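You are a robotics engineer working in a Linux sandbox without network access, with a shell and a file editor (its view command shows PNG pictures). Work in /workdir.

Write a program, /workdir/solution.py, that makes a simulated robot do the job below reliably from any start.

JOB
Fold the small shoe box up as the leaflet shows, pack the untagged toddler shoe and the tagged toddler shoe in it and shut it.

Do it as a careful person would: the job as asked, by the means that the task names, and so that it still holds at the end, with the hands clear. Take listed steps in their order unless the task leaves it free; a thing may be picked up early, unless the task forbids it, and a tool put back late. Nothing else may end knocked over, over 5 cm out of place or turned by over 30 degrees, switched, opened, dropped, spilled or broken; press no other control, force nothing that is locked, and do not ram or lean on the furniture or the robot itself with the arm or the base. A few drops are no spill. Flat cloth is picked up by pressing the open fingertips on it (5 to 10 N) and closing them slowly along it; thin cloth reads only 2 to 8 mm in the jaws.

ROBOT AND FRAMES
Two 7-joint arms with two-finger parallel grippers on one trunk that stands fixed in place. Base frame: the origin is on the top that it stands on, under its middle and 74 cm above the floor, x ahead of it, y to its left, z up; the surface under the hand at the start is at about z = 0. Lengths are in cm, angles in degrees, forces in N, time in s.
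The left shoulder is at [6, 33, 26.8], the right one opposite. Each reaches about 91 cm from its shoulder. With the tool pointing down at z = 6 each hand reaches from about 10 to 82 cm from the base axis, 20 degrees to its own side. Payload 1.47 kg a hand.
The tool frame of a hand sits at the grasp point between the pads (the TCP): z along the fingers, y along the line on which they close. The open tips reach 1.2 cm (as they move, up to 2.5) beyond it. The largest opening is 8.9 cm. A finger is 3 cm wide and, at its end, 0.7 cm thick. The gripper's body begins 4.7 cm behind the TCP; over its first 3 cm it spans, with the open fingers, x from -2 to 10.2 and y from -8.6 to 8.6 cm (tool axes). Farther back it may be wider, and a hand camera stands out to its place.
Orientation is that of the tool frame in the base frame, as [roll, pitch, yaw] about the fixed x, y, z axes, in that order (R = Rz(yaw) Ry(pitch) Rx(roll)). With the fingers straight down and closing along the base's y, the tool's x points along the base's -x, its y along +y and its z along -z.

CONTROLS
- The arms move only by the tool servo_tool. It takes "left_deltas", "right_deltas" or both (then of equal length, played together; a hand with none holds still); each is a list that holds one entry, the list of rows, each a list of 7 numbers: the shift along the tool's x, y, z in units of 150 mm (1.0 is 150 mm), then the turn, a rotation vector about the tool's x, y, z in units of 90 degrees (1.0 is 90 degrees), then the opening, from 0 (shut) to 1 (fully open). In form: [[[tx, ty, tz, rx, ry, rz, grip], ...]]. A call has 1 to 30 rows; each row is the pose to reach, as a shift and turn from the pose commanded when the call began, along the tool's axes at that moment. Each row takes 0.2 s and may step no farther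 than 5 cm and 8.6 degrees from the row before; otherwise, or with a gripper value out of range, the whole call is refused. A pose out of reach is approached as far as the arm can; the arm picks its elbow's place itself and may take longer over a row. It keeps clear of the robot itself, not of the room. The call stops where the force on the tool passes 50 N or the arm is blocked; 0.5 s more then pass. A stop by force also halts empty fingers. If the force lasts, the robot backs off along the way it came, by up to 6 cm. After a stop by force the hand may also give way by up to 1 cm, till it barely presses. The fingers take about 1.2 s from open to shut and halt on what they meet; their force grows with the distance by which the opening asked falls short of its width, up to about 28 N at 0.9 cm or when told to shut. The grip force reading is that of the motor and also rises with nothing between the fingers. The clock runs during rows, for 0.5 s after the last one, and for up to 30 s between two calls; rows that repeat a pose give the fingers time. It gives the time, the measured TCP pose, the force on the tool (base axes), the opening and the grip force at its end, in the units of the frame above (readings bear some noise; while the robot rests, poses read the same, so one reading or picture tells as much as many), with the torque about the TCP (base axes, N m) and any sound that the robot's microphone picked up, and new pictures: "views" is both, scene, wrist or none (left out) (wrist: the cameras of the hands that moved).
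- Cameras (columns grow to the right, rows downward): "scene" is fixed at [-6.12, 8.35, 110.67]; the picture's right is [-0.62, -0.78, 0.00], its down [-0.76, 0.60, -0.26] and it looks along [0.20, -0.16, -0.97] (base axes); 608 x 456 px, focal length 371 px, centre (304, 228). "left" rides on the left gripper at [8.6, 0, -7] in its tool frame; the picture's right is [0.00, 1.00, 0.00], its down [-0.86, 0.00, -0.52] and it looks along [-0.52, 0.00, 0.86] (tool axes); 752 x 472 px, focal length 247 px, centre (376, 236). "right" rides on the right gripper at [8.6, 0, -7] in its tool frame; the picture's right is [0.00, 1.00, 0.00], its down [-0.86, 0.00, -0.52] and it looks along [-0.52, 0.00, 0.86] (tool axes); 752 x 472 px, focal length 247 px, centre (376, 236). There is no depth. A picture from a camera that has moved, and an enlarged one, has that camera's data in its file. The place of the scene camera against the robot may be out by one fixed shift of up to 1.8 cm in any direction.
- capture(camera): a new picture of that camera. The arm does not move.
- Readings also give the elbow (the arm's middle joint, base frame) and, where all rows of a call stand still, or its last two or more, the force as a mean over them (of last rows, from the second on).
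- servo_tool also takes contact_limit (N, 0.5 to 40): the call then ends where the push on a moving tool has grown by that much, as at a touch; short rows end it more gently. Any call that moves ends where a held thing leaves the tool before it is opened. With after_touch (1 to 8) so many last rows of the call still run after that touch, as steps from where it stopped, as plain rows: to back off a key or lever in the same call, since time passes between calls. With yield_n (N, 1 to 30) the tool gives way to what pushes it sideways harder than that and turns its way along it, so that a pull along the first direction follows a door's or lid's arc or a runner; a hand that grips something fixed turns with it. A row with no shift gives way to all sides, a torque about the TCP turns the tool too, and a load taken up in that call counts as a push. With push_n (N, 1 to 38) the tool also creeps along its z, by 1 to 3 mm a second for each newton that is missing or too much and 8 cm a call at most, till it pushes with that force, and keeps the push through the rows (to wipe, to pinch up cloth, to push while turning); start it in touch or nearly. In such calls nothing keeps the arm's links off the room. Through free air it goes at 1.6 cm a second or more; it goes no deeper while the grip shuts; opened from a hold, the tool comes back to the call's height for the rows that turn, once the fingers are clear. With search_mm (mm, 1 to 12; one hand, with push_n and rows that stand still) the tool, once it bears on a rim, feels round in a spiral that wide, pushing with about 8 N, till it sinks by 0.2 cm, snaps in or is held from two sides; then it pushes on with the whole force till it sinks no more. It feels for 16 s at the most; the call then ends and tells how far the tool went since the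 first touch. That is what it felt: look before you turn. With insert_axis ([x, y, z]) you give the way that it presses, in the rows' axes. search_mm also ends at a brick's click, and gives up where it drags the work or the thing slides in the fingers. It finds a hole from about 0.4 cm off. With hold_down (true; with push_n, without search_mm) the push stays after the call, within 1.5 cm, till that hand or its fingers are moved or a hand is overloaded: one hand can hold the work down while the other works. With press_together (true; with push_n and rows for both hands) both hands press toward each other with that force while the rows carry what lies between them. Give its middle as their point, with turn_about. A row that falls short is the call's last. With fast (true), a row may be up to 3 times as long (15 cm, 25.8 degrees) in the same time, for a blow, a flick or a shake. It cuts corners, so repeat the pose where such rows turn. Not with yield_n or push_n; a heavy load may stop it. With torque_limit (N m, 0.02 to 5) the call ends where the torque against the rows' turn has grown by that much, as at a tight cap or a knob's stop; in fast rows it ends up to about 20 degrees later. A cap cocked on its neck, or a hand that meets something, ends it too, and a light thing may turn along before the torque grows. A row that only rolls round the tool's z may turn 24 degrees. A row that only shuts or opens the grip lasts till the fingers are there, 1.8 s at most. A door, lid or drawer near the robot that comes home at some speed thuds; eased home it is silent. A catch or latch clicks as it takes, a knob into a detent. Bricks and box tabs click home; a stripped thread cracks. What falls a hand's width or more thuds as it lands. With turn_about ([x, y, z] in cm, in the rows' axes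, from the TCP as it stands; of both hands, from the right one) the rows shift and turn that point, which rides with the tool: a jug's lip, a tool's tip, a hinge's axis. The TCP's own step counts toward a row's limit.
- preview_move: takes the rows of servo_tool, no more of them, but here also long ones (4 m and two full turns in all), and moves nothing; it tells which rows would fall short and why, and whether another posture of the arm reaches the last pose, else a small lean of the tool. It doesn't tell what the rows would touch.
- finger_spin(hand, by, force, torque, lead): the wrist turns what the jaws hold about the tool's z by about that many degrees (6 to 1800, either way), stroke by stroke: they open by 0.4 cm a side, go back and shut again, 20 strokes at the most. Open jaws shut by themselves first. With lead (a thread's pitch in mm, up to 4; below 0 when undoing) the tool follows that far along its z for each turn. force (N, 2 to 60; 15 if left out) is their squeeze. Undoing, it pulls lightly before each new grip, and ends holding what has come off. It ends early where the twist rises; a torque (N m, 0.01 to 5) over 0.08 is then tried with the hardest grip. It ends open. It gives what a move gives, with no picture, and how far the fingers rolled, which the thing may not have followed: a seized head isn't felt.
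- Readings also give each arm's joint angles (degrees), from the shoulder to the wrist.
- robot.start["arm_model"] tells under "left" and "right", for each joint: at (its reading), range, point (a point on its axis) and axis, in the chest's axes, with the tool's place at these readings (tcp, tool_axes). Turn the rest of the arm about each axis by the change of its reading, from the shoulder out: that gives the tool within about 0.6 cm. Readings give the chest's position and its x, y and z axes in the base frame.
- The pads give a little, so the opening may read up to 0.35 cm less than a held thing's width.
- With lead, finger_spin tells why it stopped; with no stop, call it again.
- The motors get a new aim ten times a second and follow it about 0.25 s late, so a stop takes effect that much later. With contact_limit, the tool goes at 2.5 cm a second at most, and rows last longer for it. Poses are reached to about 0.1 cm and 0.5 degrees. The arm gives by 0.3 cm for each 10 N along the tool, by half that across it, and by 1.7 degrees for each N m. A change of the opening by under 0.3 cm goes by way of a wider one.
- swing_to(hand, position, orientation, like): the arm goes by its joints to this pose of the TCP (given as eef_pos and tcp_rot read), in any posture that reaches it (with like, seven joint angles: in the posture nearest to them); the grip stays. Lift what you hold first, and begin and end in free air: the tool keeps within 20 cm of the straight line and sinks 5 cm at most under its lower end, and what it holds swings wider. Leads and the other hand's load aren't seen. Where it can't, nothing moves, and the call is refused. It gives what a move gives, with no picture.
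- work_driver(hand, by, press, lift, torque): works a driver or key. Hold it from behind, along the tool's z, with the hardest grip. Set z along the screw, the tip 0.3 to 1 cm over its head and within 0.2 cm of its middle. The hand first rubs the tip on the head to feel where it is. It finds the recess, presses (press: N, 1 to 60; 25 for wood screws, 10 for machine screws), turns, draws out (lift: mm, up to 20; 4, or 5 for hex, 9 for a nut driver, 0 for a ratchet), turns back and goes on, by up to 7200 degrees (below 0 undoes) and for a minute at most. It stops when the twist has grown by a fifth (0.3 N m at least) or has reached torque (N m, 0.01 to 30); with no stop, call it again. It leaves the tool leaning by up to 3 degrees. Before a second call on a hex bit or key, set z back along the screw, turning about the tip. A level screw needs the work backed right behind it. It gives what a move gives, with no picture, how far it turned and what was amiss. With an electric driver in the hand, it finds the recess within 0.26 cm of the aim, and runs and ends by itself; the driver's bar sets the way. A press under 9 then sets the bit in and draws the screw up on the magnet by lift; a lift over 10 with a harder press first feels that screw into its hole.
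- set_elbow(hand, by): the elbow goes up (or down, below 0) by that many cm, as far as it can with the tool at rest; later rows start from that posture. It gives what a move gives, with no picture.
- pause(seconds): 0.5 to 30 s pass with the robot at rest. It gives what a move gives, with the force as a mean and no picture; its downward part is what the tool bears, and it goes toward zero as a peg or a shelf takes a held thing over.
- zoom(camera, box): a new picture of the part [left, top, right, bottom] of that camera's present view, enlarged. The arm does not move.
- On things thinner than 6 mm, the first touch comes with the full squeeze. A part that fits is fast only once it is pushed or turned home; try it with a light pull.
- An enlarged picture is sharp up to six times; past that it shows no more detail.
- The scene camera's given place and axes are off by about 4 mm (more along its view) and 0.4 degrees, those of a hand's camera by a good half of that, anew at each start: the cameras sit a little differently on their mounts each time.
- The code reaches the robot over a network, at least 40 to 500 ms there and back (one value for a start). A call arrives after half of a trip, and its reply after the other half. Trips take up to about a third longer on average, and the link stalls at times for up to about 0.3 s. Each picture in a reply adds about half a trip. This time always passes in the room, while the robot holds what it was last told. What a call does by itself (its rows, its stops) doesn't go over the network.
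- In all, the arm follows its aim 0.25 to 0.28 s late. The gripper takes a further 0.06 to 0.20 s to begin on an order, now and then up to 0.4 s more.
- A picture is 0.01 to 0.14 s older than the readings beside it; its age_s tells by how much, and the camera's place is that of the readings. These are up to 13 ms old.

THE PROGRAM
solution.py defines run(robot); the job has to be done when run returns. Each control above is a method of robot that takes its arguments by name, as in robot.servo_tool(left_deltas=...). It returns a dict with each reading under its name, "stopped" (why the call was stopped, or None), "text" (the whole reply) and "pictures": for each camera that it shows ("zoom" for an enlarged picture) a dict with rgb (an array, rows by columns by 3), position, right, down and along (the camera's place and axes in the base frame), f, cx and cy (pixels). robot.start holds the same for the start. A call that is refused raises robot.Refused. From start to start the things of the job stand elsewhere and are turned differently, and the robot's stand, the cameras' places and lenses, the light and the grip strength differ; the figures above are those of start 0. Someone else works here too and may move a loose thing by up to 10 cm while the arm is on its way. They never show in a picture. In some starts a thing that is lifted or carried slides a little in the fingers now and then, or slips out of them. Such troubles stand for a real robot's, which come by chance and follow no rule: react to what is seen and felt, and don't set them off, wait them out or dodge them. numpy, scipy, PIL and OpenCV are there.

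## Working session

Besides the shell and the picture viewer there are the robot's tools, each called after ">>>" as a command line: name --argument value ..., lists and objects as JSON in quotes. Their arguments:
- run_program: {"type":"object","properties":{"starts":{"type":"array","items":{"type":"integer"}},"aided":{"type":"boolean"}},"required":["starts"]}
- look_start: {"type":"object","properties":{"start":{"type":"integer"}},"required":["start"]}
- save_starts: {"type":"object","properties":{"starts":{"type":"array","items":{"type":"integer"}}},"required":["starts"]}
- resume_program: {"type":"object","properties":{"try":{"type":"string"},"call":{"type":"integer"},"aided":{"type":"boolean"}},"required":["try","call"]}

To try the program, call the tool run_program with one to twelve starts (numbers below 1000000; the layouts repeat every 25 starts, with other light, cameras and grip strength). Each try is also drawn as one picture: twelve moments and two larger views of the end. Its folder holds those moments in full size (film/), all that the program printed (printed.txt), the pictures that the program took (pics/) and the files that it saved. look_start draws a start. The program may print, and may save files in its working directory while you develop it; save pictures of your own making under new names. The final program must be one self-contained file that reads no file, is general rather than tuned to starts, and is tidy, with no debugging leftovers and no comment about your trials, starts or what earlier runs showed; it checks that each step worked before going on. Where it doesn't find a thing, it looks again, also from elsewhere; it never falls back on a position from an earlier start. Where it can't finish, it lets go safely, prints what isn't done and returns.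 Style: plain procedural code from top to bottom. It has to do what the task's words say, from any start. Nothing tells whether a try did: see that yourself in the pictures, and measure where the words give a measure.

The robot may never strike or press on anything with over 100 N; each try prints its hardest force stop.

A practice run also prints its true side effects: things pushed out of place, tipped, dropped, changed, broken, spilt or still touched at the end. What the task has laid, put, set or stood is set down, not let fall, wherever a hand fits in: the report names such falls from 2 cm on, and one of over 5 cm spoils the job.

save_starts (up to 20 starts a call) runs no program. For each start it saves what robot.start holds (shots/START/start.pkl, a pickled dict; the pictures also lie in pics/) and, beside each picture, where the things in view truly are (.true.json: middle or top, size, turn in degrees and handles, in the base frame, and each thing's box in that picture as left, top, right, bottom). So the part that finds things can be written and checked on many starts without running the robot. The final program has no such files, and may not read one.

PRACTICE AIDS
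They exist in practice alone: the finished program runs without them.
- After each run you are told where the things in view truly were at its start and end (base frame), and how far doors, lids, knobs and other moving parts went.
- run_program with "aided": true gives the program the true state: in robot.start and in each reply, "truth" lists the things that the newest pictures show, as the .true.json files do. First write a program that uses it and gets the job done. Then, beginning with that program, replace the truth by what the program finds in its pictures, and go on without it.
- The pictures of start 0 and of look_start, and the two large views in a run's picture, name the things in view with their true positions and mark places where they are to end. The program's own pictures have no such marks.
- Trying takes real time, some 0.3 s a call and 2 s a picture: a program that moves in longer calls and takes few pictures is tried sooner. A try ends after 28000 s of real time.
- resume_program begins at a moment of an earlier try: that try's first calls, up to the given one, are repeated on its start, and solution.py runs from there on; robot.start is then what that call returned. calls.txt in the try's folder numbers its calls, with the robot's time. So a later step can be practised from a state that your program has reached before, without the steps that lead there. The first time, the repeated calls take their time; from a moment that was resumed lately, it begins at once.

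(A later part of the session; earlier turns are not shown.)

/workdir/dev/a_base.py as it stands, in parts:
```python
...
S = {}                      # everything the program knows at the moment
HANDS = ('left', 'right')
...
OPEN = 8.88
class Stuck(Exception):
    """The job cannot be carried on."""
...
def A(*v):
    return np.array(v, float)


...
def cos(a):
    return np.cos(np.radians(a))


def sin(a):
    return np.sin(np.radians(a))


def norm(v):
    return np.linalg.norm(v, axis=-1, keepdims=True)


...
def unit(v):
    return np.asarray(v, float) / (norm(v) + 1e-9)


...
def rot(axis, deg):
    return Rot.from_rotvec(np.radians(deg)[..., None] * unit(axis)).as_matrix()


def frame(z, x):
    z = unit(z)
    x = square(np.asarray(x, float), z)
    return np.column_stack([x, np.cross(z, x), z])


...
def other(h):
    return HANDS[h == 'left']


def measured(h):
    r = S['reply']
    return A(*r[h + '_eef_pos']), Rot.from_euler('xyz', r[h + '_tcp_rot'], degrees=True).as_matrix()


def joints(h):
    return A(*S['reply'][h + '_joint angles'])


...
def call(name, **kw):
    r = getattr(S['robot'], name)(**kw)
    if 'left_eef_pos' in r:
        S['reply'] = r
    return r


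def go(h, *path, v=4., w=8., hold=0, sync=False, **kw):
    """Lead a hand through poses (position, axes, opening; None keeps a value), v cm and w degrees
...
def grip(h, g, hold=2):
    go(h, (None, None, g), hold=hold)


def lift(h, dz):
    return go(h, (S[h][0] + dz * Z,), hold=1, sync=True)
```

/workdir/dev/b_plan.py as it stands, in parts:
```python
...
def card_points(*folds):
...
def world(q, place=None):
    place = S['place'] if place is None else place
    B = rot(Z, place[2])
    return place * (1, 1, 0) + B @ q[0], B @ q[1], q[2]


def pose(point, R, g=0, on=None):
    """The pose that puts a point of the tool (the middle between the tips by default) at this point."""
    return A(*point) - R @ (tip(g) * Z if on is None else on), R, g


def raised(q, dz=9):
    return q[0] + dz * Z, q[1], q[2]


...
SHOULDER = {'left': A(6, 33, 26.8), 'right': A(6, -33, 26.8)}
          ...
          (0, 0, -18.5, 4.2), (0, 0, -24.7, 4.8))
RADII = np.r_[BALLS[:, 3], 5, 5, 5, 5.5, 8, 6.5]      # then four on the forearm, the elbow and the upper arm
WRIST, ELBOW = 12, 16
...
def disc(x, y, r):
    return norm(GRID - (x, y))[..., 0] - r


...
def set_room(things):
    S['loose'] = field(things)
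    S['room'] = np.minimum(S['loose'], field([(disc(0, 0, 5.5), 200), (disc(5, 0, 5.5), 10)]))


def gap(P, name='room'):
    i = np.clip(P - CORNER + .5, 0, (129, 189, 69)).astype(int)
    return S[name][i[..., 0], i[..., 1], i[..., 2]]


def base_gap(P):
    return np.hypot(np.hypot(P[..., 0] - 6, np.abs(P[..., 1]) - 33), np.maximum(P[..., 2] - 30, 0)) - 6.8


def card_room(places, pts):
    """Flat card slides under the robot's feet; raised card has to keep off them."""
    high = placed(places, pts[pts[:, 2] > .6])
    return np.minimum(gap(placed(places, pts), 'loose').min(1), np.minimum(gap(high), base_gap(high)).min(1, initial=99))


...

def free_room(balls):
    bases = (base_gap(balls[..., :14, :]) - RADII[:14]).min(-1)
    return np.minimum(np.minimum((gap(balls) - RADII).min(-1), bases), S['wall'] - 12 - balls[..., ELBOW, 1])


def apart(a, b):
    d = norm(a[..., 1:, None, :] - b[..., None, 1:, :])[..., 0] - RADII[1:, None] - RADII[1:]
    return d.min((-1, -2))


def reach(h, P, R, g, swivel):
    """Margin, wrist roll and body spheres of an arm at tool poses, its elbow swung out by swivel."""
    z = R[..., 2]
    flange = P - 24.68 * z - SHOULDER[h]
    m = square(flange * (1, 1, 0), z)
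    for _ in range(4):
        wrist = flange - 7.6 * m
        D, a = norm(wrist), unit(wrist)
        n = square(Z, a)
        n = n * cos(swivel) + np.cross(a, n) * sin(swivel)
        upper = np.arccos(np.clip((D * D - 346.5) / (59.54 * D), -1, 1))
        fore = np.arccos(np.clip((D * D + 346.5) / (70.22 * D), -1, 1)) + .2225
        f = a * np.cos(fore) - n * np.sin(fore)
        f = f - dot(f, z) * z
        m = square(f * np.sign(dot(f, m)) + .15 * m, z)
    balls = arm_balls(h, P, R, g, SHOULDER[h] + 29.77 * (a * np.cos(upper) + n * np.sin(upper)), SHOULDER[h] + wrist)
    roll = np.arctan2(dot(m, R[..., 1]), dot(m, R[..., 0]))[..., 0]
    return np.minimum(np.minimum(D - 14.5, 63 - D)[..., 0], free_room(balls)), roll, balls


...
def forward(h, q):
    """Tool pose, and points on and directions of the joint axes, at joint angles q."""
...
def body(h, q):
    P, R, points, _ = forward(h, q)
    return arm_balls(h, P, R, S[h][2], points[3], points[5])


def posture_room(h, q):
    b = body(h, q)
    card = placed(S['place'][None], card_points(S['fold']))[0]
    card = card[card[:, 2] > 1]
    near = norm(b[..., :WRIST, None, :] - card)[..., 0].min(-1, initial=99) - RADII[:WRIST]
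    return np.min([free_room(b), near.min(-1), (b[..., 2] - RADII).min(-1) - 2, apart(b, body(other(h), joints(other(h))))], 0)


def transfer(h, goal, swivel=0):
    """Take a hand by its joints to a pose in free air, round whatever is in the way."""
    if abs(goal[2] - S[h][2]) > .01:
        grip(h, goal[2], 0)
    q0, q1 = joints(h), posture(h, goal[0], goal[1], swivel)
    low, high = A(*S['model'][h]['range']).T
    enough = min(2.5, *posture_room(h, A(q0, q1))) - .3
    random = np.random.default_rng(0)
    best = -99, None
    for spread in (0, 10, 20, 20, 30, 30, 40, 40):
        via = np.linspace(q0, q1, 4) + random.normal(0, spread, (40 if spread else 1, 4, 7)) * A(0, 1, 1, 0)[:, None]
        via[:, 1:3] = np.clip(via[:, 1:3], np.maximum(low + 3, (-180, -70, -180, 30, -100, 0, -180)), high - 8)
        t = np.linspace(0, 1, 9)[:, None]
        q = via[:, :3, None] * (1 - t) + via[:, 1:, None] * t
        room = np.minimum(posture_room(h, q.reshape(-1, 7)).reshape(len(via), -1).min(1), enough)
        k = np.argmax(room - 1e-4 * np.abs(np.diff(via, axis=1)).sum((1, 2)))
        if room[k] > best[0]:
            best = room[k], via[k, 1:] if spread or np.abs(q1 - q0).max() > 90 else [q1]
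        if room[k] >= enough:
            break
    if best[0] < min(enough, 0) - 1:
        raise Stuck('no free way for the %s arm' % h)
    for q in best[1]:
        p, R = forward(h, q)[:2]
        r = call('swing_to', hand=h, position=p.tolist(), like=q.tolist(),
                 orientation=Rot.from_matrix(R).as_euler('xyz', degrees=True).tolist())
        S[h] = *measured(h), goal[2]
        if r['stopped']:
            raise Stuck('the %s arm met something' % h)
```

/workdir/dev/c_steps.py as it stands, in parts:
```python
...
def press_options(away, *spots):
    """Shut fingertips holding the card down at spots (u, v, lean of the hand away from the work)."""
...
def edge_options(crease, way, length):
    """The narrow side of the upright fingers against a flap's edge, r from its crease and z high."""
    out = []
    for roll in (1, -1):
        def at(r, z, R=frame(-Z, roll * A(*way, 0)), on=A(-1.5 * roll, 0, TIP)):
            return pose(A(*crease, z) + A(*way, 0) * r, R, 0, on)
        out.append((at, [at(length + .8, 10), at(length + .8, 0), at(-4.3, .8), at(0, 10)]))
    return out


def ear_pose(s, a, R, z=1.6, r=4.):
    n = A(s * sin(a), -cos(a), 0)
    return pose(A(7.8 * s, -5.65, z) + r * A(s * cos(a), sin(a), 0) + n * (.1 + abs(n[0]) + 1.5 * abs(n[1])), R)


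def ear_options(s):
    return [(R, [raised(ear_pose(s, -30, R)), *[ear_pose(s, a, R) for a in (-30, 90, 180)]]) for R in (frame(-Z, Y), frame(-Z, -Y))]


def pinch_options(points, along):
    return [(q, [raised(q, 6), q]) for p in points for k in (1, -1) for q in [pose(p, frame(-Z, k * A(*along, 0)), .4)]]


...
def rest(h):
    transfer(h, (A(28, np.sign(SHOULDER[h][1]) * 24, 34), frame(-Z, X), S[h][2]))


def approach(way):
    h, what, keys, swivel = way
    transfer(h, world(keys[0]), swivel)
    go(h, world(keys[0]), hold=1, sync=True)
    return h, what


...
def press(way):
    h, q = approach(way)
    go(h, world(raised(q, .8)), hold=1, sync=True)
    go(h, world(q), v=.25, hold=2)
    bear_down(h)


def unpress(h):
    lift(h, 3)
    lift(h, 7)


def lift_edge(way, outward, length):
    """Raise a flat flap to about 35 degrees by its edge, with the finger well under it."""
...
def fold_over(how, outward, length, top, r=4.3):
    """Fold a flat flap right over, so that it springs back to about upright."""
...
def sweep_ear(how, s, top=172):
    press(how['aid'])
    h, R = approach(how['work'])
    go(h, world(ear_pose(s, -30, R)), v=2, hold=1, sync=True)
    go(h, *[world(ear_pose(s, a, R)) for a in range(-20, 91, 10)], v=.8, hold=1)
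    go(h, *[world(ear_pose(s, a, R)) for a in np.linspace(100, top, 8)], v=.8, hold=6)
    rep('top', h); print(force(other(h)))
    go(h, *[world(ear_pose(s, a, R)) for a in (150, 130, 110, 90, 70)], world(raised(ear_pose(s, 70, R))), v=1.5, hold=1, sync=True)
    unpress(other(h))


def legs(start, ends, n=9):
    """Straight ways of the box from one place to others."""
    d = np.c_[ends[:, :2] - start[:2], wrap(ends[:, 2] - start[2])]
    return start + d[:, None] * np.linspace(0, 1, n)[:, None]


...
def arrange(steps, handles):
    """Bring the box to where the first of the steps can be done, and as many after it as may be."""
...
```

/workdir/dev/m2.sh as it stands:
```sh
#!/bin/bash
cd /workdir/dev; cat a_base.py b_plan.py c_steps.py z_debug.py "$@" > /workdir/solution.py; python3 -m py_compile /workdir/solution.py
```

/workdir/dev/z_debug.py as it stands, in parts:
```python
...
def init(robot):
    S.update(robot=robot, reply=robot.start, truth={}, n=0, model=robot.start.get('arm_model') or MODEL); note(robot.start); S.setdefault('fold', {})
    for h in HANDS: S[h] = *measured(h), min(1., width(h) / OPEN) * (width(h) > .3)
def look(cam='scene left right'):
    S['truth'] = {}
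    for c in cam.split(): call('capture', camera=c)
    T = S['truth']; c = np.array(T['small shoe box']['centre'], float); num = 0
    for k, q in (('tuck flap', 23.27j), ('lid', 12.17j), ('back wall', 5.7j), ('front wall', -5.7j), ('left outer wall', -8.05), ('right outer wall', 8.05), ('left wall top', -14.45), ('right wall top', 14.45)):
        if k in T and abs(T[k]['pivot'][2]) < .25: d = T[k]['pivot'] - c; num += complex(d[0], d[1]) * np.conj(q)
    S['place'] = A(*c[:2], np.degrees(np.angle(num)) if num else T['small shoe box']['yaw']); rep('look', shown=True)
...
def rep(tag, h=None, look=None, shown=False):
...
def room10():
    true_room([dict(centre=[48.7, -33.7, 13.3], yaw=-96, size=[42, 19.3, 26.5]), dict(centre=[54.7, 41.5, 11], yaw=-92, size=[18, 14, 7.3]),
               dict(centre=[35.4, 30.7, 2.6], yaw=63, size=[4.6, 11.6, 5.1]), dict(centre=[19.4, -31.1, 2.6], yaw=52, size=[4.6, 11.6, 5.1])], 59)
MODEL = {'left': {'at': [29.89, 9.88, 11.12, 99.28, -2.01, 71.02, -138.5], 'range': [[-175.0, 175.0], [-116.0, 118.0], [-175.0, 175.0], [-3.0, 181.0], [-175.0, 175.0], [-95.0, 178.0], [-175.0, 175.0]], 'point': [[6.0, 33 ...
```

>>> resume_program --try "026_start10" --call 112 --aided true

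```text
start 10: the program ran to its end; ended at 330 s after 85 calls; force stops 0; side effects: none; picture: runs/027_start10/film.png
truly, at the start (base frame, cm): small shoe box middle [17.3, 7.3, 0.1], turned -100.0 degrees; untagged toddler shoe middle [35.4, 30.7, 2.6], turned 63.0 degrees; small shoe box inside top [17.7, 7.3, 0.2], turned -100.0 degrees; tagged toddler shoe middle [19.4, -31.1, 2.6], turned 52.0 degrees; small shoe box tuck flap middle [43.0, 2.8, 0.1], turned to -0.0 degrees (shut 90.0, open 0.0); small shoe box right lid wing middle [33.1, -5.3, 0.1], turned to 0.0 degrees (shut 90.0, open 0.0); small shoe box lid middle [34.7, 4.3, 0.1], turned to -0.0 degrees (shut 90.0, open 0.0); box leaflet middle [48.7, -33.7, 13.3], turned -96.0 degrees; small shoe box right back ear middle [24.1, -4.4, 0.1], turned to 0.0 degrees (shut 90.0, open 0.0); small shoe box left lid wing middle [36.5, 13.7, 0.1], turned to 0.0 degrees (shut 90.0, open 0.0); packed blue carton middle [54.7, 41.5, 11.0], turned -92.0 degrees; small shoe box back wall middle [26.1, 5.8, 0.1], turned to -0.0 degrees (shut 90.0, open 0.0); small shoe box left back ear middle [27.7, 16.0, 0.1], turned to 0.0 degrees (shut 90.0, open 0.0); packed blue carton middle [54.5, 42.0, 3.7], turned -87.0 degrees; small shoe box left inner wall middle [20.5, 25.2, 0.1], turned to 0.0 degrees (shut 90.0, open 0.0); small shoe box right outer wall middle [15.3, -3.8, 0.1], turned to -0.0 degrees (shut 90.0, open 0.0)
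truly, at the end (base frame, cm): small shoe box middle [26.3, 5.0, 0.1], turned -93.0 degrees; untagged toddler shoe middle [35.4, 30.7, 2.6], turned 63.0 degrees; small shoe box inside top [26.7, 5.0, 0.2], turned -93.0 degrees; tagged toddler shoe middle [19.4, -31.1, 2.6], turned 52.0 degrees; small shoe box left back ear middle [35.5, 12.3, 2.7], turned to 91.7 degrees (shut 90.0, open 0.0); small shoe box right back ear middle [34.7, -3.2, 2.6], turned to 92.2 degrees (shut 90.0, open 0.0); small shoe box right wall top middle [25.5, -9.7, 0.1], turned to 1.1 degrees (shut 90.0, open 0.0); small shoe box right outer wall middle [25.7, -6.3, 0.1], turned to 0.1 degrees (shut 90.0, open 0.0); small shoe box right inner wall middle [25.4, -13.1, 0.2], turned to 0.1 degrees (shut 90.0, open 0.0); small shoe box right front ear middle [19.9, -2.6, 4.0], turned to 87.2 degrees (shut 90.0, open 0.0); small shoe box left outer wall middle [27.0, 16.3, 0.1], turned to -0.1 degrees (shut 90.0, open 0.0); small shoe box left wall top middle [27.1, 19.7, 0.2], turned to 1.1 degrees (shut 90.0, open 0.0); small shoe box left lid wing middle [44.6, 13.7, 0.2], turned to 0.8 degrees (shut 90.0, open 0.0); small shoe box left inner wall middle [27.3, 23.1, 0.2], turned to 0.0 degrees (shut 90.0, open 0.0); small shoe box back wall middle [35.2, 4.5, 0.1], turned to -0.0 degrees (shut 90.0, open 0.0); small shoe box right lid wing middle [43.6, -5.6, 0.1], turned to 1.0 degrees (shut 90.0, open 0.0)
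truly, parts that move: small shoe box tuck flap turns from 90 (shut) to 0 (open) degrees: -0 at the start, -0 to 0.5 on the way, 0.4 at the end; small shoe box right lid wing turns from 90 (shut) to 0 (open) degrees: 0 at the start, 0 to 1 on the way, 1 at the end; small shoe box lid turns from 90 (shut) to 0 (open) degrees: -0 at the start, -0 to 0.9 on the way, -0 at the end; small shoe box right back ear turns from 90 (shut) to 0 (open) degrees: 0 at the start, 0 to 170.3 on the way, 92.2 at the end; small shoe box left lid wing turns from 90 (shut) to 0 (open) degrees: 0 at the start, 0 to 0.9 on the way, 0.8 at the end; small shoe box back wall turns from 90 (shut) to 0 (open) degrees: -0 at the start, -1.3 to 0.1 on the way, -0 at the end; small shoe box left back ear turns from 90 (shut) to 0 (open) degrees: 0 at the start, 0 to 169.9 on the way, 91.7 at the end; small shoe box left inner wall turns from 90 (shut) to 0 (open) degrees: 0 at the start, 0 to 0 on the way, 0 at the end
 2 look box[26.1, 4.8, 0.1] -92.0 t0 fw=73 rfe=87
margin [2.25] ('right', 0) ('left', -30)
 21 top p[-4.09 -3.41 1.75] F[0. 0. 0.] w0.01
[-1.22  1.58 17.33]
 27 look box[26.3, 5.1, 0.1] -93.0 t0 fw=42 lfe=-3 rfe=87
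margin [2.4] ('right', 0) ('left', 0)
catch 5.137290020898477 9.059350313477148 [-5.95  3.62 19.93]
 50 top p[5.55 8.29 0.84] F[-0.1 -0.  0.3] w0.01
 56 look box[26.4, 5.1, 0.1] -93.0 t0 lfe=-4 rbe=92 rfe=87
margin [3.] ('left', 0) ('right', 0)
catch 5.204952942566027 10.074294138490387 [-4.03 -4.55 20.63]
 79 top p[-5.55 8.35 0.87] F[-0. -0.1 0.4] w0.00
 85 look box[26.3, 5.0, 0.1] -93.0 t0 lbe=92 rbe=92 rfe=87
```

```bash
cd /workdir
cd dev; python3 - <<'E'
s=open('c_steps.py').read()
s=s.replace('''    return [(R, [raised(ear_pose(s, -30, R)), *[ear_pose(s, a, R) for a in (-30, 90, 180)]]) for R in (frame(-Z, Y), frame(-Z, -Y))]
''','''    out = []
    for R in (frame(-Z, Y), frame(-Z, -Y)):
        start = pose((11.8 * s, -12.2, 1.6), R)
        out.append((R, [raised(start), start, ear_pose(s, 90, R), ear_pose(s, 180, R)]))
    return out
''')
s=s.replace("go(h, world(ear_pose(s, -30, R)), v=2, hold=1, sync=True)","go(h, world(how['work'][2][1]), v=2, hold=1, sync=True)")
s=s.replace('''def pinch_options''','''def flap_options(s):
    return [(at, [*keys[:2], at(-9.5, 7.5), at(-8, 15)]) for at, keys in edge_options((14.75 * s, -1), (s, 0), 6.6)]


def handle_pose(s, a, lean, g=0, back=0):
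    """The hand on a back ear, with the back wall raised by a."""
    Q = rot(X, a)
    R = Q @ frame((0, -sin(lean), -cos(lean)), -Y)
    return pose(A(7.72 * s, 5.7, .09) + Q @ A(0, 3.7, 3.1) + R[:, 2] * (1.3 - back), R, g)


def handle_options(s, angles):
    return [(lean, [raised(handle_pose(s, 0, lean, .4, 2), 7)] * (0 in angles) + [handle_pose(s, a, lean) for a in angles]) for lean in (60, 45)]


def jaw_pose(s, u, z, gap, lean):
    """Jaws across a side wall, with the inner fingertip at u, z."""
    R = frame((-s * sin(lean), 0, -cos(lean)), -Y)
    return pose(A(s * u, -1.2, z) + (gap / 2 + .35) * A(s * cos(lean), 0, -sin(lean)), R, gap / OPEN)


ROLL = ((18, 14, 8.8, 10), (18, 7.5, 8.8, 10), (13, 8.3, 8.8, 10), (8.5, 9, 8.8, 10), (6, 8.3, 8.8, 10), (4.7, 6.8, 8.8, 10),
        (4.5, 5.5, 8, 10), (4.9, 3.8, 6, 7), (5.8, 2.7, 3.8, 3), (6.5, 2.5, 1.8, 0))


def roll_options(s):
    return [(s, [jaw_pose(s, *ROLL[k]) for k in (0, 1, 5, 9)])]


def pinch_options''')
s=s.replace('''def legs(''','''def raise_flap(how, s):
    """Stand a side flap up and bend it over the front ear; it springs back to half open."""
    press(how['aid'])
    h, at = lift_edge(how['work'], (s, 0), 6.6)
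    rep('lifted', h, 'scene ' + h)
    for path in (((17.2, 5.8), (13.4, 8.3)), ((9, 9), (6.5, 8.5)), ((5, 7.2),)):
        go(h, *[at(u - 14.75, z) for u, z in path], v=.8, hold=2)
        rep('flap', h, 'scene ' + h)
    go(h, at(-8, 9), at(-5.5, 11), at(-4, 15), v=1.5, hold=1, sync=True)
    unpress(other(h))


def raise_back(way, s):
    h, lean = approach(way)
    go(h, world(handle_pose(s, 0, lean, .4, 2)), world(handle_pose(s, 0, lean, .4)), v=1.5, hold=1)
    grip(h, 0)
    rep('ear', h)
    go(h, *[world(handle_pose(s, a, lean)) for a in range(10, 91, 10)], w=5, hold=2)
    rep('back up', h, 'scene ' + h)
    return h, lean


def roll_wall(way):
    h, s = approach(way)
    go(h, world(jaw_pose(s, *ROLL[1])), v=2, hold=1)
    for k in ROLL[2:]:
        go(h, world(jaw_pose(s, *k)), v=.7, hold=1)
        rep(str(k[:2]), h, 'scene ' + h); print([l for l in S['reply']['text'].split('\\n') if 'sound' in l])
    grip(h, 0)
    rep('squeezed', h, 'scene ' + h); print([l for l in S['reply']['text'].split('\\n') if 'sound' in l])


def legs(''')
open('c_steps.py','w').write(s)
E
cat > e16.py <<'E'
def run(robot):
    init(robot); room10(); S['fold']={'front':82,('front ear',1):90}; look('scene right')
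    handles=pinch_options([(4,-5.7,3.3),(-4,-5.7,3.3)],(1,0))
    card=card_points(S['fold'])
    ears={s:(card,ear_options(s),press_options((0,1),(0,17,0),(0,10.5,15),(0,17,15))) for s in (1,-1)}
    backs={s:(card,edge_options((7.8*s,8.3),(s,0),5.4),press_options((-s,0),(-13*s,4,0),(-5*s,8.3,22),(-13*s,4,15))) for s in (1,-1)}
    flap={s:(card,flap_options(s),press_options((-s,0),(-13*s,0,0),(-13*s,0,15))) for s in (1,-1)}
    for s in (-1,):
        how=arrange([ears[s],backs[1],backs[-1]],handles)
        for h in HANDS: rest(h)
        sweep_ear(how,s); S['fold']['front ear',s]=90; look()
    for s in (1,-1):
        how=arrange([backs[s],backs[-s]],handles)
        for h in HANDS: rest(h)
        fold_over(how,(s,0),5.4,164,3.8); S['fold']['back ear',s]=90; look()
    how=arrange([flap[1]],handles)
    for h in HANDS: rest(h)
    raise_flap(how,1); look()
E
./m2.sh e16.py
```

```text
(no output)
```

>>> resume_program --try "026_start10" --call 112 --aided true

```text
start 10: the program crashed; ended at 207 s after 17 calls; force stops 0; side effects: baby box lid is still touched; picture: runs/028_start10/film.png
truly, at the start (base frame, cm): small shoe box middle [17.3, 7.3, 0.1], turned -100.0 degrees; untagged toddler shoe middle [35.4, 30.7, 2.6], turned 63.0 degrees; small shoe box inside top [17.7, 7.3, 0.2], turned -100.0 degrees; tagged toddler shoe middle [19.4, -31.1, 2.6], turned 52.0 degrees; small shoe box tuck flap middle [43.0, 2.8, 0.1], turned to -0.0 degrees (shut 90.0, open 0.0); small shoe box right lid wing middle [33.1, -5.3, 0.1], turned to 0.0 degrees (shut 90.0, open 0.0); small shoe box lid middle [34.7, 4.3, 0.1], turned to -0.0 degrees (shut 90.0, open 0.0); box leaflet middle [48.7, -33.7, 13.3], turned -96.0 degrees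; small shoe box right back ear middle [24.1, -4.4, 0.1], turned to 0.0 degrees (shut 90.0, open 0.0); small shoe box left lid wing middle [36.5, 13.7, 0.1], turned to 0.0 degrees (shut 90.0, open 0.0); packed blue carton middle [54.7, 41.5, 11.0], turned -92.0 degrees; small shoe box back wall middle [26.1, 5.8, 0.1], turned to -0.0 degrees (shut 90.0, open 0.0); small shoe box left back ear middle [27.7, 16.0, 0.1], turned to 0.0 degrees (shut 90.0, open 0.0); packed blue carton middle [54.5, 42.0, 3.7], turned -87.0 degrees; small shoe box left inner wall middle [20.5, 25.2, 0.1], turned to 0.0 degrees (shut 90.0, open 0.0); small shoe box right outer wall middle [15.3, -3.8, 0.1], turned to -0.0 degrees (shut 90.0, open 0.0)
truly, at the end (base frame, cm): small shoe box middle [26.2, 4.8, 0.1], turned -92.0 degrees; small shoe box inside top [26.6, 4.8, 0.2], turned -92.0 degrees; tagged toddler shoe middle [19.4, -31.1, 2.6], turned 52.0 degrees; small shoe box lid middle [43.9, 4.3, 0.1], turned to 0.0 degrees (shut 90.0, open 0.0); small shoe box back wall middle [35.1, 4.5, 0.1], turned to -0.0 degrees (shut 90.0, open 0.0); small shoe box tuck flap middle [52.3, 4.0, 0.1], turned to 0.1 degrees (shut 90.0, open 0.0); small shoe box right lid wing middle [43.7, -5.4, 0.1], turned to 0.5 degrees (shut 90.0, open 0.0); small shoe box left lid wing middle [44.3, 13.9, 0.1], turned to 0.9 degrees (shut 90.0, open 0.0); small shoe box right back ear middle [34.6, -5.8, 0.1], turned to 0.3 degrees (shut 90.0, open 0.0); small shoe box left back ear middle [35.2, 14.9, 0.1], turned to 0.4 degrees (shut 90.0, open 0.0); small shoe box right front ear middle [21.7, -3.0, 3.8], turned to 87.3 degrees (shut 90.0, open 0.0); small shoe box right outer wall middle [25.8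, -6.5, 0.1], turned to -0.0 degrees (shut 90.0, open 0.0); small shoe box left outer wall middle [26.5, 16.1, 0.1], turned to -0.0 degrees (shut 90.0, open 0.0); small shoe box right wall top middle [25.7, -9.9, 0.1], turned to 0.3 degrees (shut 90.0, open 0.0); small shoe box left wall top middle [26.6, 19.6, 0.1], turned to 0.0 degrees (shut 90.0, open 0.0); small shoe box front wall middle [19.5, 5.0, 3.1], turned to 72.6 degrees (shut 90.0, open 0.0)
truly, parts that move: small shoe box tuck flap turns from 90 (shut) to 0 (open) degrees: -0 at the start, -0 to 0.1 on the way, 0.1 at the end; small shoe box right lid wing turns from 90 (shut) to 0 (open) degrees: 0 at the start, 0 to 0.5 on the way, 0.5 at the end; small shoe box lid turns from 90 (shut) to 0 (open) degrees: -0 at the start, -0 to -0 on the way, 0 at the end; small shoe box right back ear turns from 90 (shut) to 0 (open) degrees: 0 at the start, 0 to 0.3 on the way, 0.3 at the end; small shoe box left lid wing turns from 90 (shut) to 0 (open) degrees: 0 at the start, 0 to 0.9 on the way, 0.9 at the end; small shoe box back wall turns from 90 (shut) to 0 (open) degrees: -0 at the start, -0.1 to -0 on the way, -0 at the end; small shoe box left back ear turns from 90 (shut) to 0 (open) degrees: 0 at the start, 0 to 0.4 on the way, 0.4 at the end; small shoe box left inner wall turns from 90 (shut) to 0 (open) degrees: 0 at the start, 0 to 0 on the way, 0 at the end
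 2 look box[26.1, 4.8, 0.1] -92.0 t0 fw=73 rfe=87
margin [2.25] ('right', 30) ('left', -30)
Traceback (most recent call last):
  File "solution.py", line 704, in run
    sweep_ear(how,s); S['fold']['front ear',s]=90; look()
    ~~~~~~~~~^^^^^^^
  File "solution.py", line 551, in sweep_ear
    h, R = approach(how['work'])
           ~~~~~~~~^^^^^^^^^^^^^
  File "solution.py", line 489, in approach
    transfer(h, world(keys[0]), swivel)
    ~~~~~~~~^^^^^^^^^^^^^^^^^^^^^^^^^^^
  File "solution.py", line 400, in transfer
    r = call('swing_to', hand=h, position=p.tolist(), like=q.tolist(),
  File "solution.py", line 654, in call
    r = _call(name, **kw); S['n'] = S.get('n', 0) + 1; note(r)
  File "solution.py", line 95, in call
    r = getattr(S['robot'], name)(**kw)
Refused: it found no way there; nothing moved
```

```bash
cd /workdir; python3 - <<'E'
import json
for l in map(json.loads,open('/workdir/runs/028_start10/log.jsonl')):
    r=l['r']
    if l['name']=='swing_to' or l['n']==17: print(l['n'],l['kw'].get('hand'),[round(x) for x in l['kw'].get('like',[])],r['left_joint angles'],r['right_joint angles'],r['left_eef_pos'],r['right_eef_pos'])
E
tail -3 runs/028_start10/calls.txt
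```

```text
3 left [63, -26, 1, 142, -11, 56, 41] [61.0, -26.2, 2.7, 142.6, -9.6, 55.4, 40.0] [39.5, 24.5, 2.6, 102.5, 10.0, 64.6, 36.5] [25.04, 1.12, 23.98] [42.0, 4.11, 11.44]
4 left [25, -30, -8, 142, 0, 80, 34] [25.4, -30.7, -8.8, 142.1, -0.6, 79.6, 34.4] [39.5, 24.4, 2.6, 102.8, 10.0, 64.5, 36.5] [31.69, 24.73, 23.52] [41.9, 4.07, 11.42]
5 left [22, -47, 0, 137, 0, 91, 22] [21.1, -47.4, 0.7, 136.7, 0.6, 90.7, 21.4] [39.5, 24.4, 2.6, 102.8, 10.0, 64.5, 36.5] [27.97, 24.01, 34.01] [41.89, 4.06, 11.42]
6 right [36, -8, -1, 105, 13, 77, 26] [21.1, -47.4, 0.7, 136.7, 0.6, 90.7, 21.5] [33.0, -7.8, 1.2, 105.1, 13.6, 76.5, 26.1] [27.96, 23.97, 34.0] [41.46, -2.56, 36.71]
7 right [17, -20, 10, 124, 8, 78, 28] [21.1, -47.4, 0.7, 136.7, 0.6, 90.7, 21.5] [16.9, -20.5, 10.4, 124.3, 7.7, 78.2, 27.5] [27.96, 23.98, 34.0] [37.23, -13.68, 30.29]
8 right [22, -47, 0, 137, 0, 91, 22] [21.1, -47.4, 0.7, 136.7, 0.6, 90.7, 21.5] [20.9, -47.2, 0.6, 136.6, 0.7, 90.8, 21.5] [27.96, 23.98, 34.0] [27.99, -24.01, 34.01]
9 left [-33, 30, 75, 124, -37, 54, 63] [-31.2, 27.9, 73.2, 124.3, -34.5, 52.5, 60.8] [21.0, -47.2, 0.6, 136.5, 0.7, 90.8, 21.4] [43.1, 4.22, 11.45] [27.99, -24.01, 34.01]
15 right [14, -22, 26, 127, -15, 92, 40] [-18.8, 36.5, 57.1, 125.5, -47.2, 43.1, 68.8] [14.0, -22.0, 26.3, 126.6, -15.0, 92.4, 40.6] [43.19, 4.23, 2.6] [32.7, -19.39, 29.75]
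16 right [17, -15, 51, 130, -18, 78, 83] [-18.7, 36.5, 57.0, 125.5, -47.2, 43.1, 68.8] [16.7, -14.7, 51.0, 130.3, -17.9, 78.0, 83.1] [43.19, 4.23, 2.6] [26.53, -5.34, 22.22]
126 204.0 s servo_tool
127 205.5 s swing_to
128 207.2 s swing_to
```

View /workdir/runs/028_start10/film.png

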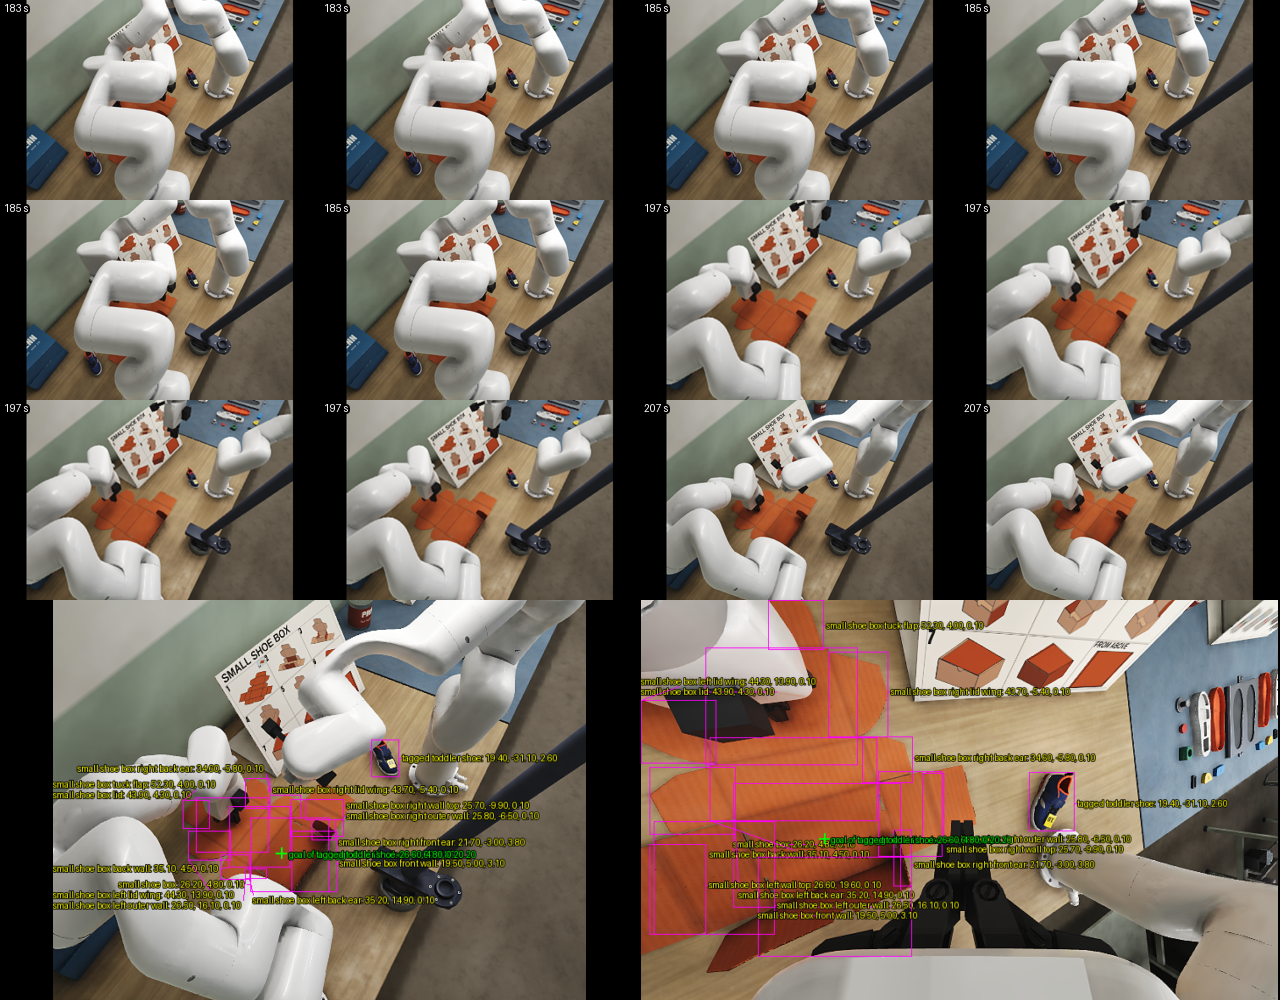

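```bash
cd /workdir/dev; cat > e17.py <<'E'
import re
def run(robot):
    init(robot); room10(); look('scene right'); lift('right',10)
    rng=np.random.default_rng(1); out=[]
    for it in range(14):
        for h in HANDS:
            for tries in range(30):
                p=A(rng.uniform(18,40),np.sign(SHOULDER[h][1])*rng.uniform(3,25),rng.uniform(9,15)); R=frame((*rng.normal(0,.25,2),-1),(*rng.normal(0,1,2),0)); sw=rng.choice([0,0,30,-30])
                m,roll,b=reach(h,p,R,0,sw)
                if m>3 and abs(roll)<2.7 and apart(b,body(other(h),joints(other(h))))>4:
                    try: transfer(h,(p,R,0),sw); break
                    except (robot.Refused,Stuck) as e: print('refused',h,p,sw,e); S[h]=*measured(h),0
        for h in HANDS:
            b=body(h,joints(h)); o=body(other(h),joints(other(h))); p,R,_=S[h]
            for a,t in ((b[3],o[3]),(b[11],o[11]),(b[11],o[14]),(b[13],o[13]),(b[3],SHOULDER[other(h)]*(1,1,.5)),(b[11],SHOULDER[other(h)]+5*Z),(b[3],A(0,0,b[3,2])),(b[3],A(6,0,7)),(b[3],SHOULDER[h]*(1,1,.5))):
                d=t-a; d[2]=max(d[2],5-p[2])
                r=robot.preview_move(**{h+'_deltas':[[[*(R.T@d/15).tolist(),0,0,0,0]]]})
                out.append(dict(h=h,q=joints(h).tolist(),qo=joints(other(h)).tolist(),d=d.tolist(),text=r['text']))
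    json.dump(out,open('prev.json','w')); print(out[0]['text'],out[6]['text'])
E
./m2.sh e17.py
```

```text
(no output)
```

>>> resume_program --try "023_start10" --call 46 --aided true

```text
start 10: the program ran to its end; ended at 217 s after 319 calls; force stops 0; side effects: none; picture: runs/029_start10/film.png
truly, at the start (base frame, cm): small shoe box middle [17.3, 7.3, 0.1], turned -100.0 degrees; untagged toddler shoe middle [35.4, 30.7, 2.6], turned 63.0 degrees; small shoe box inside top [17.7, 7.3, 0.2], turned -100.0 degrees; tagged toddler shoe middle [19.4, -31.1, 2.6], turned 52.0 degrees; small shoe box tuck flap middle [43.0, 2.8, 0.1], turned to -0.0 degrees (shut 90.0, open 0.0); small shoe box right lid wing middle [33.1, -5.3, 0.1], turned to 0.0 degrees (shut 90.0, open 0.0); small shoe box lid middle [34.7, 4.3, 0.1], turned to -0.0 degrees (shut 90.0, open 0.0); box leaflet middle [48.7, -33.7, 13.3], turned -96.0 degrees; small shoe box right back ear middle [24.1, -4.4, 0.1], turned to 0.0 degrees (shut 90.0, open 0.0); small shoe box left lid wing middle [36.5, 13.7, 0.1], turned to 0.0 degrees (shut 90.0, open 0.0); packed blue carton middle [54.7, 41.5, 11.0], turned -92.0 degrees; small shoe box back wall middle [26.1, 5.8, 0.1], turned to -0.0 degrees (shut 90.0, open 0.0); small shoe box left back ear middle [27.7, 16.0, 0.1], turned to 0.0 degrees (shut 90.0, open 0.0); packed blue carton middle [54.5, 42.0, 3.7], turned -87.0 degrees; small shoe box left inner wall middle [20.5, 25.2, 0.1], turned to 0.0 degrees (shut 90.0, open 0.0); small shoe box right outer wall middle [15.3, -3.8, 0.1], turned to -0.0 degrees (shut 90.0, open 0.0)
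truly, at the end (base frame, cm): small shoe box middle [23.6, 8.3, 0.1], turned -97.0 degrees; untagged toddler shoe middle [35.4, 30.7, 2.6], turned 63.0 degrees; small shoe box inside top [24.0, 8.2, 0.2], turned -97.0 degrees; tagged toddler shoe middle [19.4, -31.1, 2.6], turned 52.0 degrees; small shoe box right inner wall middle [21.4, -9.7, 0.1], turned to 0.1 degrees (shut 90.0, open 0.0); small shoe box right wall top middle [21.9, -6.4, 0.1], turned to 0.1 degrees (shut 90.0, open 0.0); small shoe box left back ear middle [33.5, 17.5, 0.1], turned to 0.4 degrees (shut 90.0, open 0.0); small shoe box left lid wing middle [42.5, 15.7, 0.1], turned to 0.9 degrees (shut 90.0, open 0.0); small shoe box left inner wall middle [25.8, 26.3, 0.1], turned to 0.0 degrees (shut 90.0, open 0.0); small shoe box left wall top middle [25.4, 22.9, 0.1], turned to 0.0 degrees (shut 90.0, open 0.0); small shoe box right outer wall middle [22.3, -2.9, 0.1], turned to -0.0 degrees (shut 90.0, open 0.0); small shoe box left outer wall middle [25.0, 19.5, 0.1], turned to 0.0 degrees (shut 90.0, open 0.0); small shoe box right back ear middle [31.1, -3.1, 0.1], turned to 0.3 degrees (shut 90.0, open 0.0); small shoe box back wall middle [32.5, 7.2, 0.1], turned to -0.0 degrees (shut 90.0, open 0.0); small shoe box right front ear middle [13.7, -1.0, 0.1], turned to 0.1 degrees (shut 90.0, open 0.0); small shoe box lid middle [41.2, 6.1, 0.1], turned to 0.0 degrees (shut 90.0, open 0.0)
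truly, parts that move: small shoe box tuck flap turns from 90 (shut) to 0 (open) degrees: -0 at the start, -0 to 0.1 on the way, 0.1 at the end; small shoe box right lid wing turns from 90 (shut) to 0 (open) degrees: 0 at the start, 0 to 0.5 on the way, 0.5 at the end; small shoe box lid turns from 90 (shut) to 0 (open) degrees: -0 at the start, -0 to -0 on the way, 0 at the end; small shoe box right back ear turns from 90 (shut) to 0 (open) degrees: 0 at the start, 0 to 0.3 on the way, 0.3 at the end; small shoe box left lid wing turns from 90 (shut) to 0 (open) degrees: 0 at the start, 0 to 0.9 on the way, 0.9 at the end; small shoe box back wall turns from 90 (shut) to 0 (open) degrees: -0 at the start, -0 to -0 on the way, -0 at the end; small shoe box left back ear turns from 90 (shut) to 0 (open) degrees: 0 at the start, 0 to 0.4 on the way, 0.4 at the end; small shoe box left inner wall turns from 90 (shut) to 0 (open) degrees: 0 at the start, 0 to 0 on the way, 0 at the end
 2 look box[23.6, 8.3, 0.1] -97.0 t0 
left hand would fall short: row 1 (row 1: the arm would meet the other arm; short by 4.2 cm and 0.0 degrees; no clear posture reaches the last pose from here; it does with the tool turned by [0.0, -15.0, 2.0] degrees about the base axes) left hand would fall short: row 1 (row 1: the arm would meet the robot's body; short by 6.0 cm and 0.0 degrees; no clear posture reaches the last pose from here)
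```

```bash
cd /workdir/dev; cat > t3.py <<'E'
import re
S['model']=MODEL; S['left']=S['right']=(0,0,0)
NAMES='tip linkL linkR bodyL bodyR body2L body2R block cam bracket wrist flange C f25 f50 f75 elbow upper'.split()
D=json.load(open('/workdir/runs/029_start10/prev.json'))
def follow(h,q,d,L):
    p,R=forward(h,q)[:2]
    for t in np.linspace(0,L,12)[1:]:
        for _ in range(3):
            P,Q,pts,ax=forward(h,q); e=np.r_[(p+d*t-P)/30,Rot.from_matrix(R@Q.T).as_rotvec()]
            J=np.vstack([np.cross(ax,P-pts).T/30,ax.T]); q=q+np.degrees(J.T@np.linalg.solve(J@J.T+1e-4*np.eye(6),e))
    return q
res={}
for i,o in enumerate(D):
    m=re.search(r'row 1: (.*?); short by ([\d.]+)',o['text'])
    if not m: continue
    h=o['h']; d=A(*o['d']); L=np.linalg.norm(d)-float(m[2]); q=follow(h,A(*o['q']),unit(d),L)
    b=body(h,q); ob=body(other(h),A(*o['qo']))
    dd=norm(b[:,None]-ob)[...,0]-RADII[:,None]-RADII; a,c=np.unravel_index(dd.argmin(),dd.shape)
    pole=np.hypot(b[:,0],b[:,1])-5.5-RADII; bg=(base_gap(b)-RADII)[:14]
    res.setdefault((i%9,m[1]),[]).append('%.1f:%s-%s'%(dd.min(),NAMES[a],NAMES[c]) if i%9<4 else 'a%.0f p%.1f:%s b%.1f:%s'%(dd.min(),pole.min(),NAMES[pole.argmin()],bg.min(),NAMES[bg.argmin()]))
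for k in sorted(res): print(k,len(res[k]),' | '.join(res[k][:14]))
E
cat a_base.py b_plan.py c_steps.py z_debug.py t3.py > /tmp/t.py; python3 /tmp/t.py
```

```text
(0, 'the arm would meet the other arm') 26 -2.5:body2L-body2L | -2.6:body2L-body2L | -1.3:flange-flange | -0.8:flange-flange | -6.1:bodyL-bodyL | -6.0:bodyL-bodyL | -0.6:flange-wrist | -0.6:wrist-flange | -4.5:block-body2L | -4.6:body2L-block | -3.6:bodyL-cam | -2.8:cam-bodyL | -0.9:flange-flange | -0.8:flange-flange
(1, 'the arm would meet the other arm') 28 -2.9:block-body2L | -2.1:body2L-block | -1.2:flange-flange | -1.2:flange-flange | -4.8:bodyL-bodyL | -4.7:bodyL-bodyL | -0.9:flange-flange | -1.1:flange-flange | -3.5:bodyR-block | -3.4:body2R-block | -2.7:bodyL-cam | -2.7:cam-bodyL | -1.0:flange-flange | -1.1:flange-flange
(2, 'the arm would meet the other arm') 27 -1.9:bodyL-body2L | 0.9:flange-f50 | -1.4:flange-flange | 0.8:flange-f25 | -5.2:bodyL-bodyL | 0.3:linkR-block | -1.3:flange-flange | 1.4:wrist-C | 3.5:flange-f25 | -2.5:linkL-cam | -2.3:flange-f25 | -1.1:flange-flange | -0.1:flange-C | -0.5:linkR-bodyL
(2, "the arm would meet the robot's body") 1 -0.1:wrist-f25
(3, 'the arm would meet the other arm') 28 -2.2:block-block | 0.1:flange-C | -0.6:flange-wrist | 0.1:wrist-flange | -4.4:block-bodyR | -3.7:bodyR-block | -0.5:flange-wrist | -0.3:wrist-flange | -3.9:bodyR-block | -3.8:block-bodyR | -4.4:C-flange | -1.2:cam-linkL | -0.9:flange-flange | -0.7:flange-flange
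(4, 'the arm would meet the other arm') 24 a-2 p5.7:f25 b13.5:block | a7 p1.2:f50 b1.4:bodyL | a-1 p6.2:f25 b10.3:f25 | a-0 p-4.9:f25 b10.1:body2L | a-4 p18.4:block b17.0:f25 | a8 p-8.4:f50 b0.1:flange | a-0 p13.6:f50 b18.1:f25 | a2 p0.5:f50 b0.1:flange | a4 p3.5:f50 b-0.5:block | a-4 p5.0:f50 b16.1:f25 | a0 p-3.1:f50 b5.7:cam | a-1 p9.2:f50 b13.7:f25 | a0 p10.2:linkR b17.0:f25 | a-2 p2.1:f75 b17.4:cam
(4, "the arm would meet the robot's body") 4 a6 p3.3:f25 b1.8:linkR | a7 p2.2:f50 b0.9:linkL | a4 p-6.1:f50 b-1.0:cam | a4 p5.2:f25 b-0.8:cam
(5, 'the arm would meet the other arm') 24 a-2 p6.8:f25 b14.6:block | a8 p0.2:f25 b3.7:bodyL | a-1 p6.1:f25 b10.2:f25 | a1 p-2.1:f25 b13.1:body2L | a-4 p18.4:f25 b18.0:f25 | a4 p-8.7:f50 b-0.6:cam | a-0 p13.5:f25 b17.5:f25 | a2 p0.4:f50 b0.6:flange | a6 p2.9:f25 b0.9:block | a-3 p4.9:f50 b15.8:f25 | a0 p-2.7:f50 b5.8:cam | a-1 p8.6:f50 b13.2:f25 | a0 p9.4:linkR b16.7:f25 | a-2 p-1.1:f50 b10.7:cam
(5, "the arm would meet the robot's body") 4 a4 p4.4:f25 b-0.2:linkR | a5 p-0.1:f25 b0.2:tip | a5 p-7.6:f50 b-1.1:cam | a5 p-9.1:f50 b2.6:block
(6, 'the arm would meet the other arm') 1 a-0 p10.5:f25 b13.4:f25
(6, "the arm would meet the robot's body") 27 a17 p-6.2:block b6.0:f25 | a26 p-5.4:bodyL b7.5:f25 | a0 p-7.9:flange b11.8:f25 | a16 p-7.8:flange b10.2:f25 | a7 p-5.5:block b4.1:f25 | a21 p-5.8:flange b7.9:f25 | a17 p-7.4:body2L b12.6:f25 | a24 p-5.4:linkR b4.9:f25 | a26 p-4.8:bodyL b7.1:f25 | a4 p-6.3:linkL b9.4:f25 | a9 p-6.0:bodyR b12.5:f25 | a3 p-6.5:cam b14.5:f25 | a6 p-5.4:linkR b12.4:f25 | a11 p-3.5:bodyL b13.4:f25
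(7, 'the arm would meet the other arm') 2 a-0 p12.1:f25 b14.0:f25 | a-0 p6.5:cam b12.0:f25
(7, "the arm would meet the robot's body") 22 a14 p-3.4:block b5.1:f25 | a28 p-3.3:cam b6.8:f25 | a6 p-3.6:block b4.1:f25 | a20 p-4.6:flange b6.6:f25 | a21 p-3.6:bodyR b5.7:f25 | a23 p-2.2:bodyL b8.1:f25 | a6 p-1.6:linkL b8.9:f25 | a10 p-3.5:bodyR b12.0:f25 | a6 p-2.3:linkR b12.5:f25 | a7 p-1.8:f25 b14.7:f25 | a21 p-1.6:linkL b7.4:f25 | a20 p-1.2:cam b11.5:f25 | a4 p-2.6:linkL b9.1:f25 | a12 p-3.7:block b13.1:flange
(8, 'joint 2, 4 at its end (1 is at the shoulder)') 12 a37 p23.5:f25 b-6.7:f25 | a15 p16.9:C b-6.3:f25 | a27 p11.5:flange b-5.6:f25 | a21 p19.9:block b-4.5:f25 | a25 p11.6:flange b-6.1:f25 | a23 p12.7:flange b-7.1:f25 | a41 p21.4:block b-6.9:f25 | a19 p18.1:f25 b-4.6:f25 | a15 p23.3:C b-7.0:f25 | a17 p16.4:f75 b-5.2:f25 | a35 p11.1:cam b-4.8:f25 | a25 p15.4:flange b-6.8:f25
(8, 'joint 4 at its end (1 is at the shoulder)') 2 a38 p9.3:cam b-4.1:f25 | a32 p8.8:flange b-3.5:f25
(8, "the arm would meet the robot's body") 14 a43 p17.2:bodyL b-4.2:f25 | a17 p12.3:flange b-4.5:f25 | a37 p22.9:f25 b-4.3:f25 | a20 p11.9:flange b-2.3:f25 | a12 p12.2:f25 b1.9:f25 | a23 p13.7:bodyR b-4.3:f25 | a27 p13.0:f50 b-1.0:f25 | a30 p15.8:linkL b-2.6:f25 | a19 p22.8:f25 b-2.7:f25 | a24 p16.2:f50 b-2.5:f25 | a23 p22.7:block b-3.8:f25 | a35 p17.7:block b-2.1:f25 | a32 p22.8:f25 b-2.6:f25 | a36 p14.2:f25 b0.3:cam
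```

```bash
cd /workdir
cd dev; python3 - <<'E'
s=open('b_plan.py').read()
s=s.replace("5, 5, 5, 5.5, 8, 6.5]","5.5, 6, 6, 6.5, 8, 6.5]")
s=s.replace("(disc(0, 0, 5.5), 200), (disc(5, 0, 5.5), 10)","(disc(0, 0, 3), 200), (disc(0, 0, 5.5), 10), (disc(6, 0, 4), 9)")
a=s.index('def base_gap'); b=s.index('def card_room')
s=s[:a]+'''def base_gap(P, h, r=6.8, top=30):
    return np.hypot(norm(P[..., :2] - SHOULDER[h][:2])[..., 0], np.maximum(P[..., 2] - top, 0)) - r


'''+s[b:]
s=s.replace("np.minimum(gap(high), base_gap(high)).min(1, initial=99)","np.min([gap(high), *[base_gap(high, h) for h in HANDS]], 0).min(1, initial=99)")
s=s.replace('''def free_room(balls):
    bases = (base_gap(balls[..., :14, :]) - RADII[:14]).min(-1)
''','''def free_room(h, balls):
    near = balls[..., :14, :]
    bases = (np.minimum(base_gap(near, h, 5.5), base_gap(near, other(h), 9, 33)) - RADII[:14]).min(-1)
''').replace("free_room(balls)), roll","free_room(h, balls)), roll").replace("[free_room(b), near","[free_room(h, b), near")
a=s.index('    for q in best[1]:')
s=s[:a]+'''    for q in best[1]:
        p, R = forward(h, q)[:2]
        try:
            stopped = call('swing_to', hand=h, position=p.tolist(), like=q.tolist(),
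                           orientation=Rot.from_matrix(R).as_euler('xyz', degrees=True).tolist())['stopped']
        except S['robot'].Refused as e:
            print('refused', h, joints(h), q, e)
            stopped = not go(h, *zip(*forward(h, np.linspace(joints(h), q, 8))[:2]), v=3, hold=1)
        S[h] = *measured(h), goal[2]
        if stopped:
            raise Stuck('the %s arm met something' % h)
'''
open('b_plan.py','w').write(s)
E
./m2.sh e16.py
```

```text
(no output)
```

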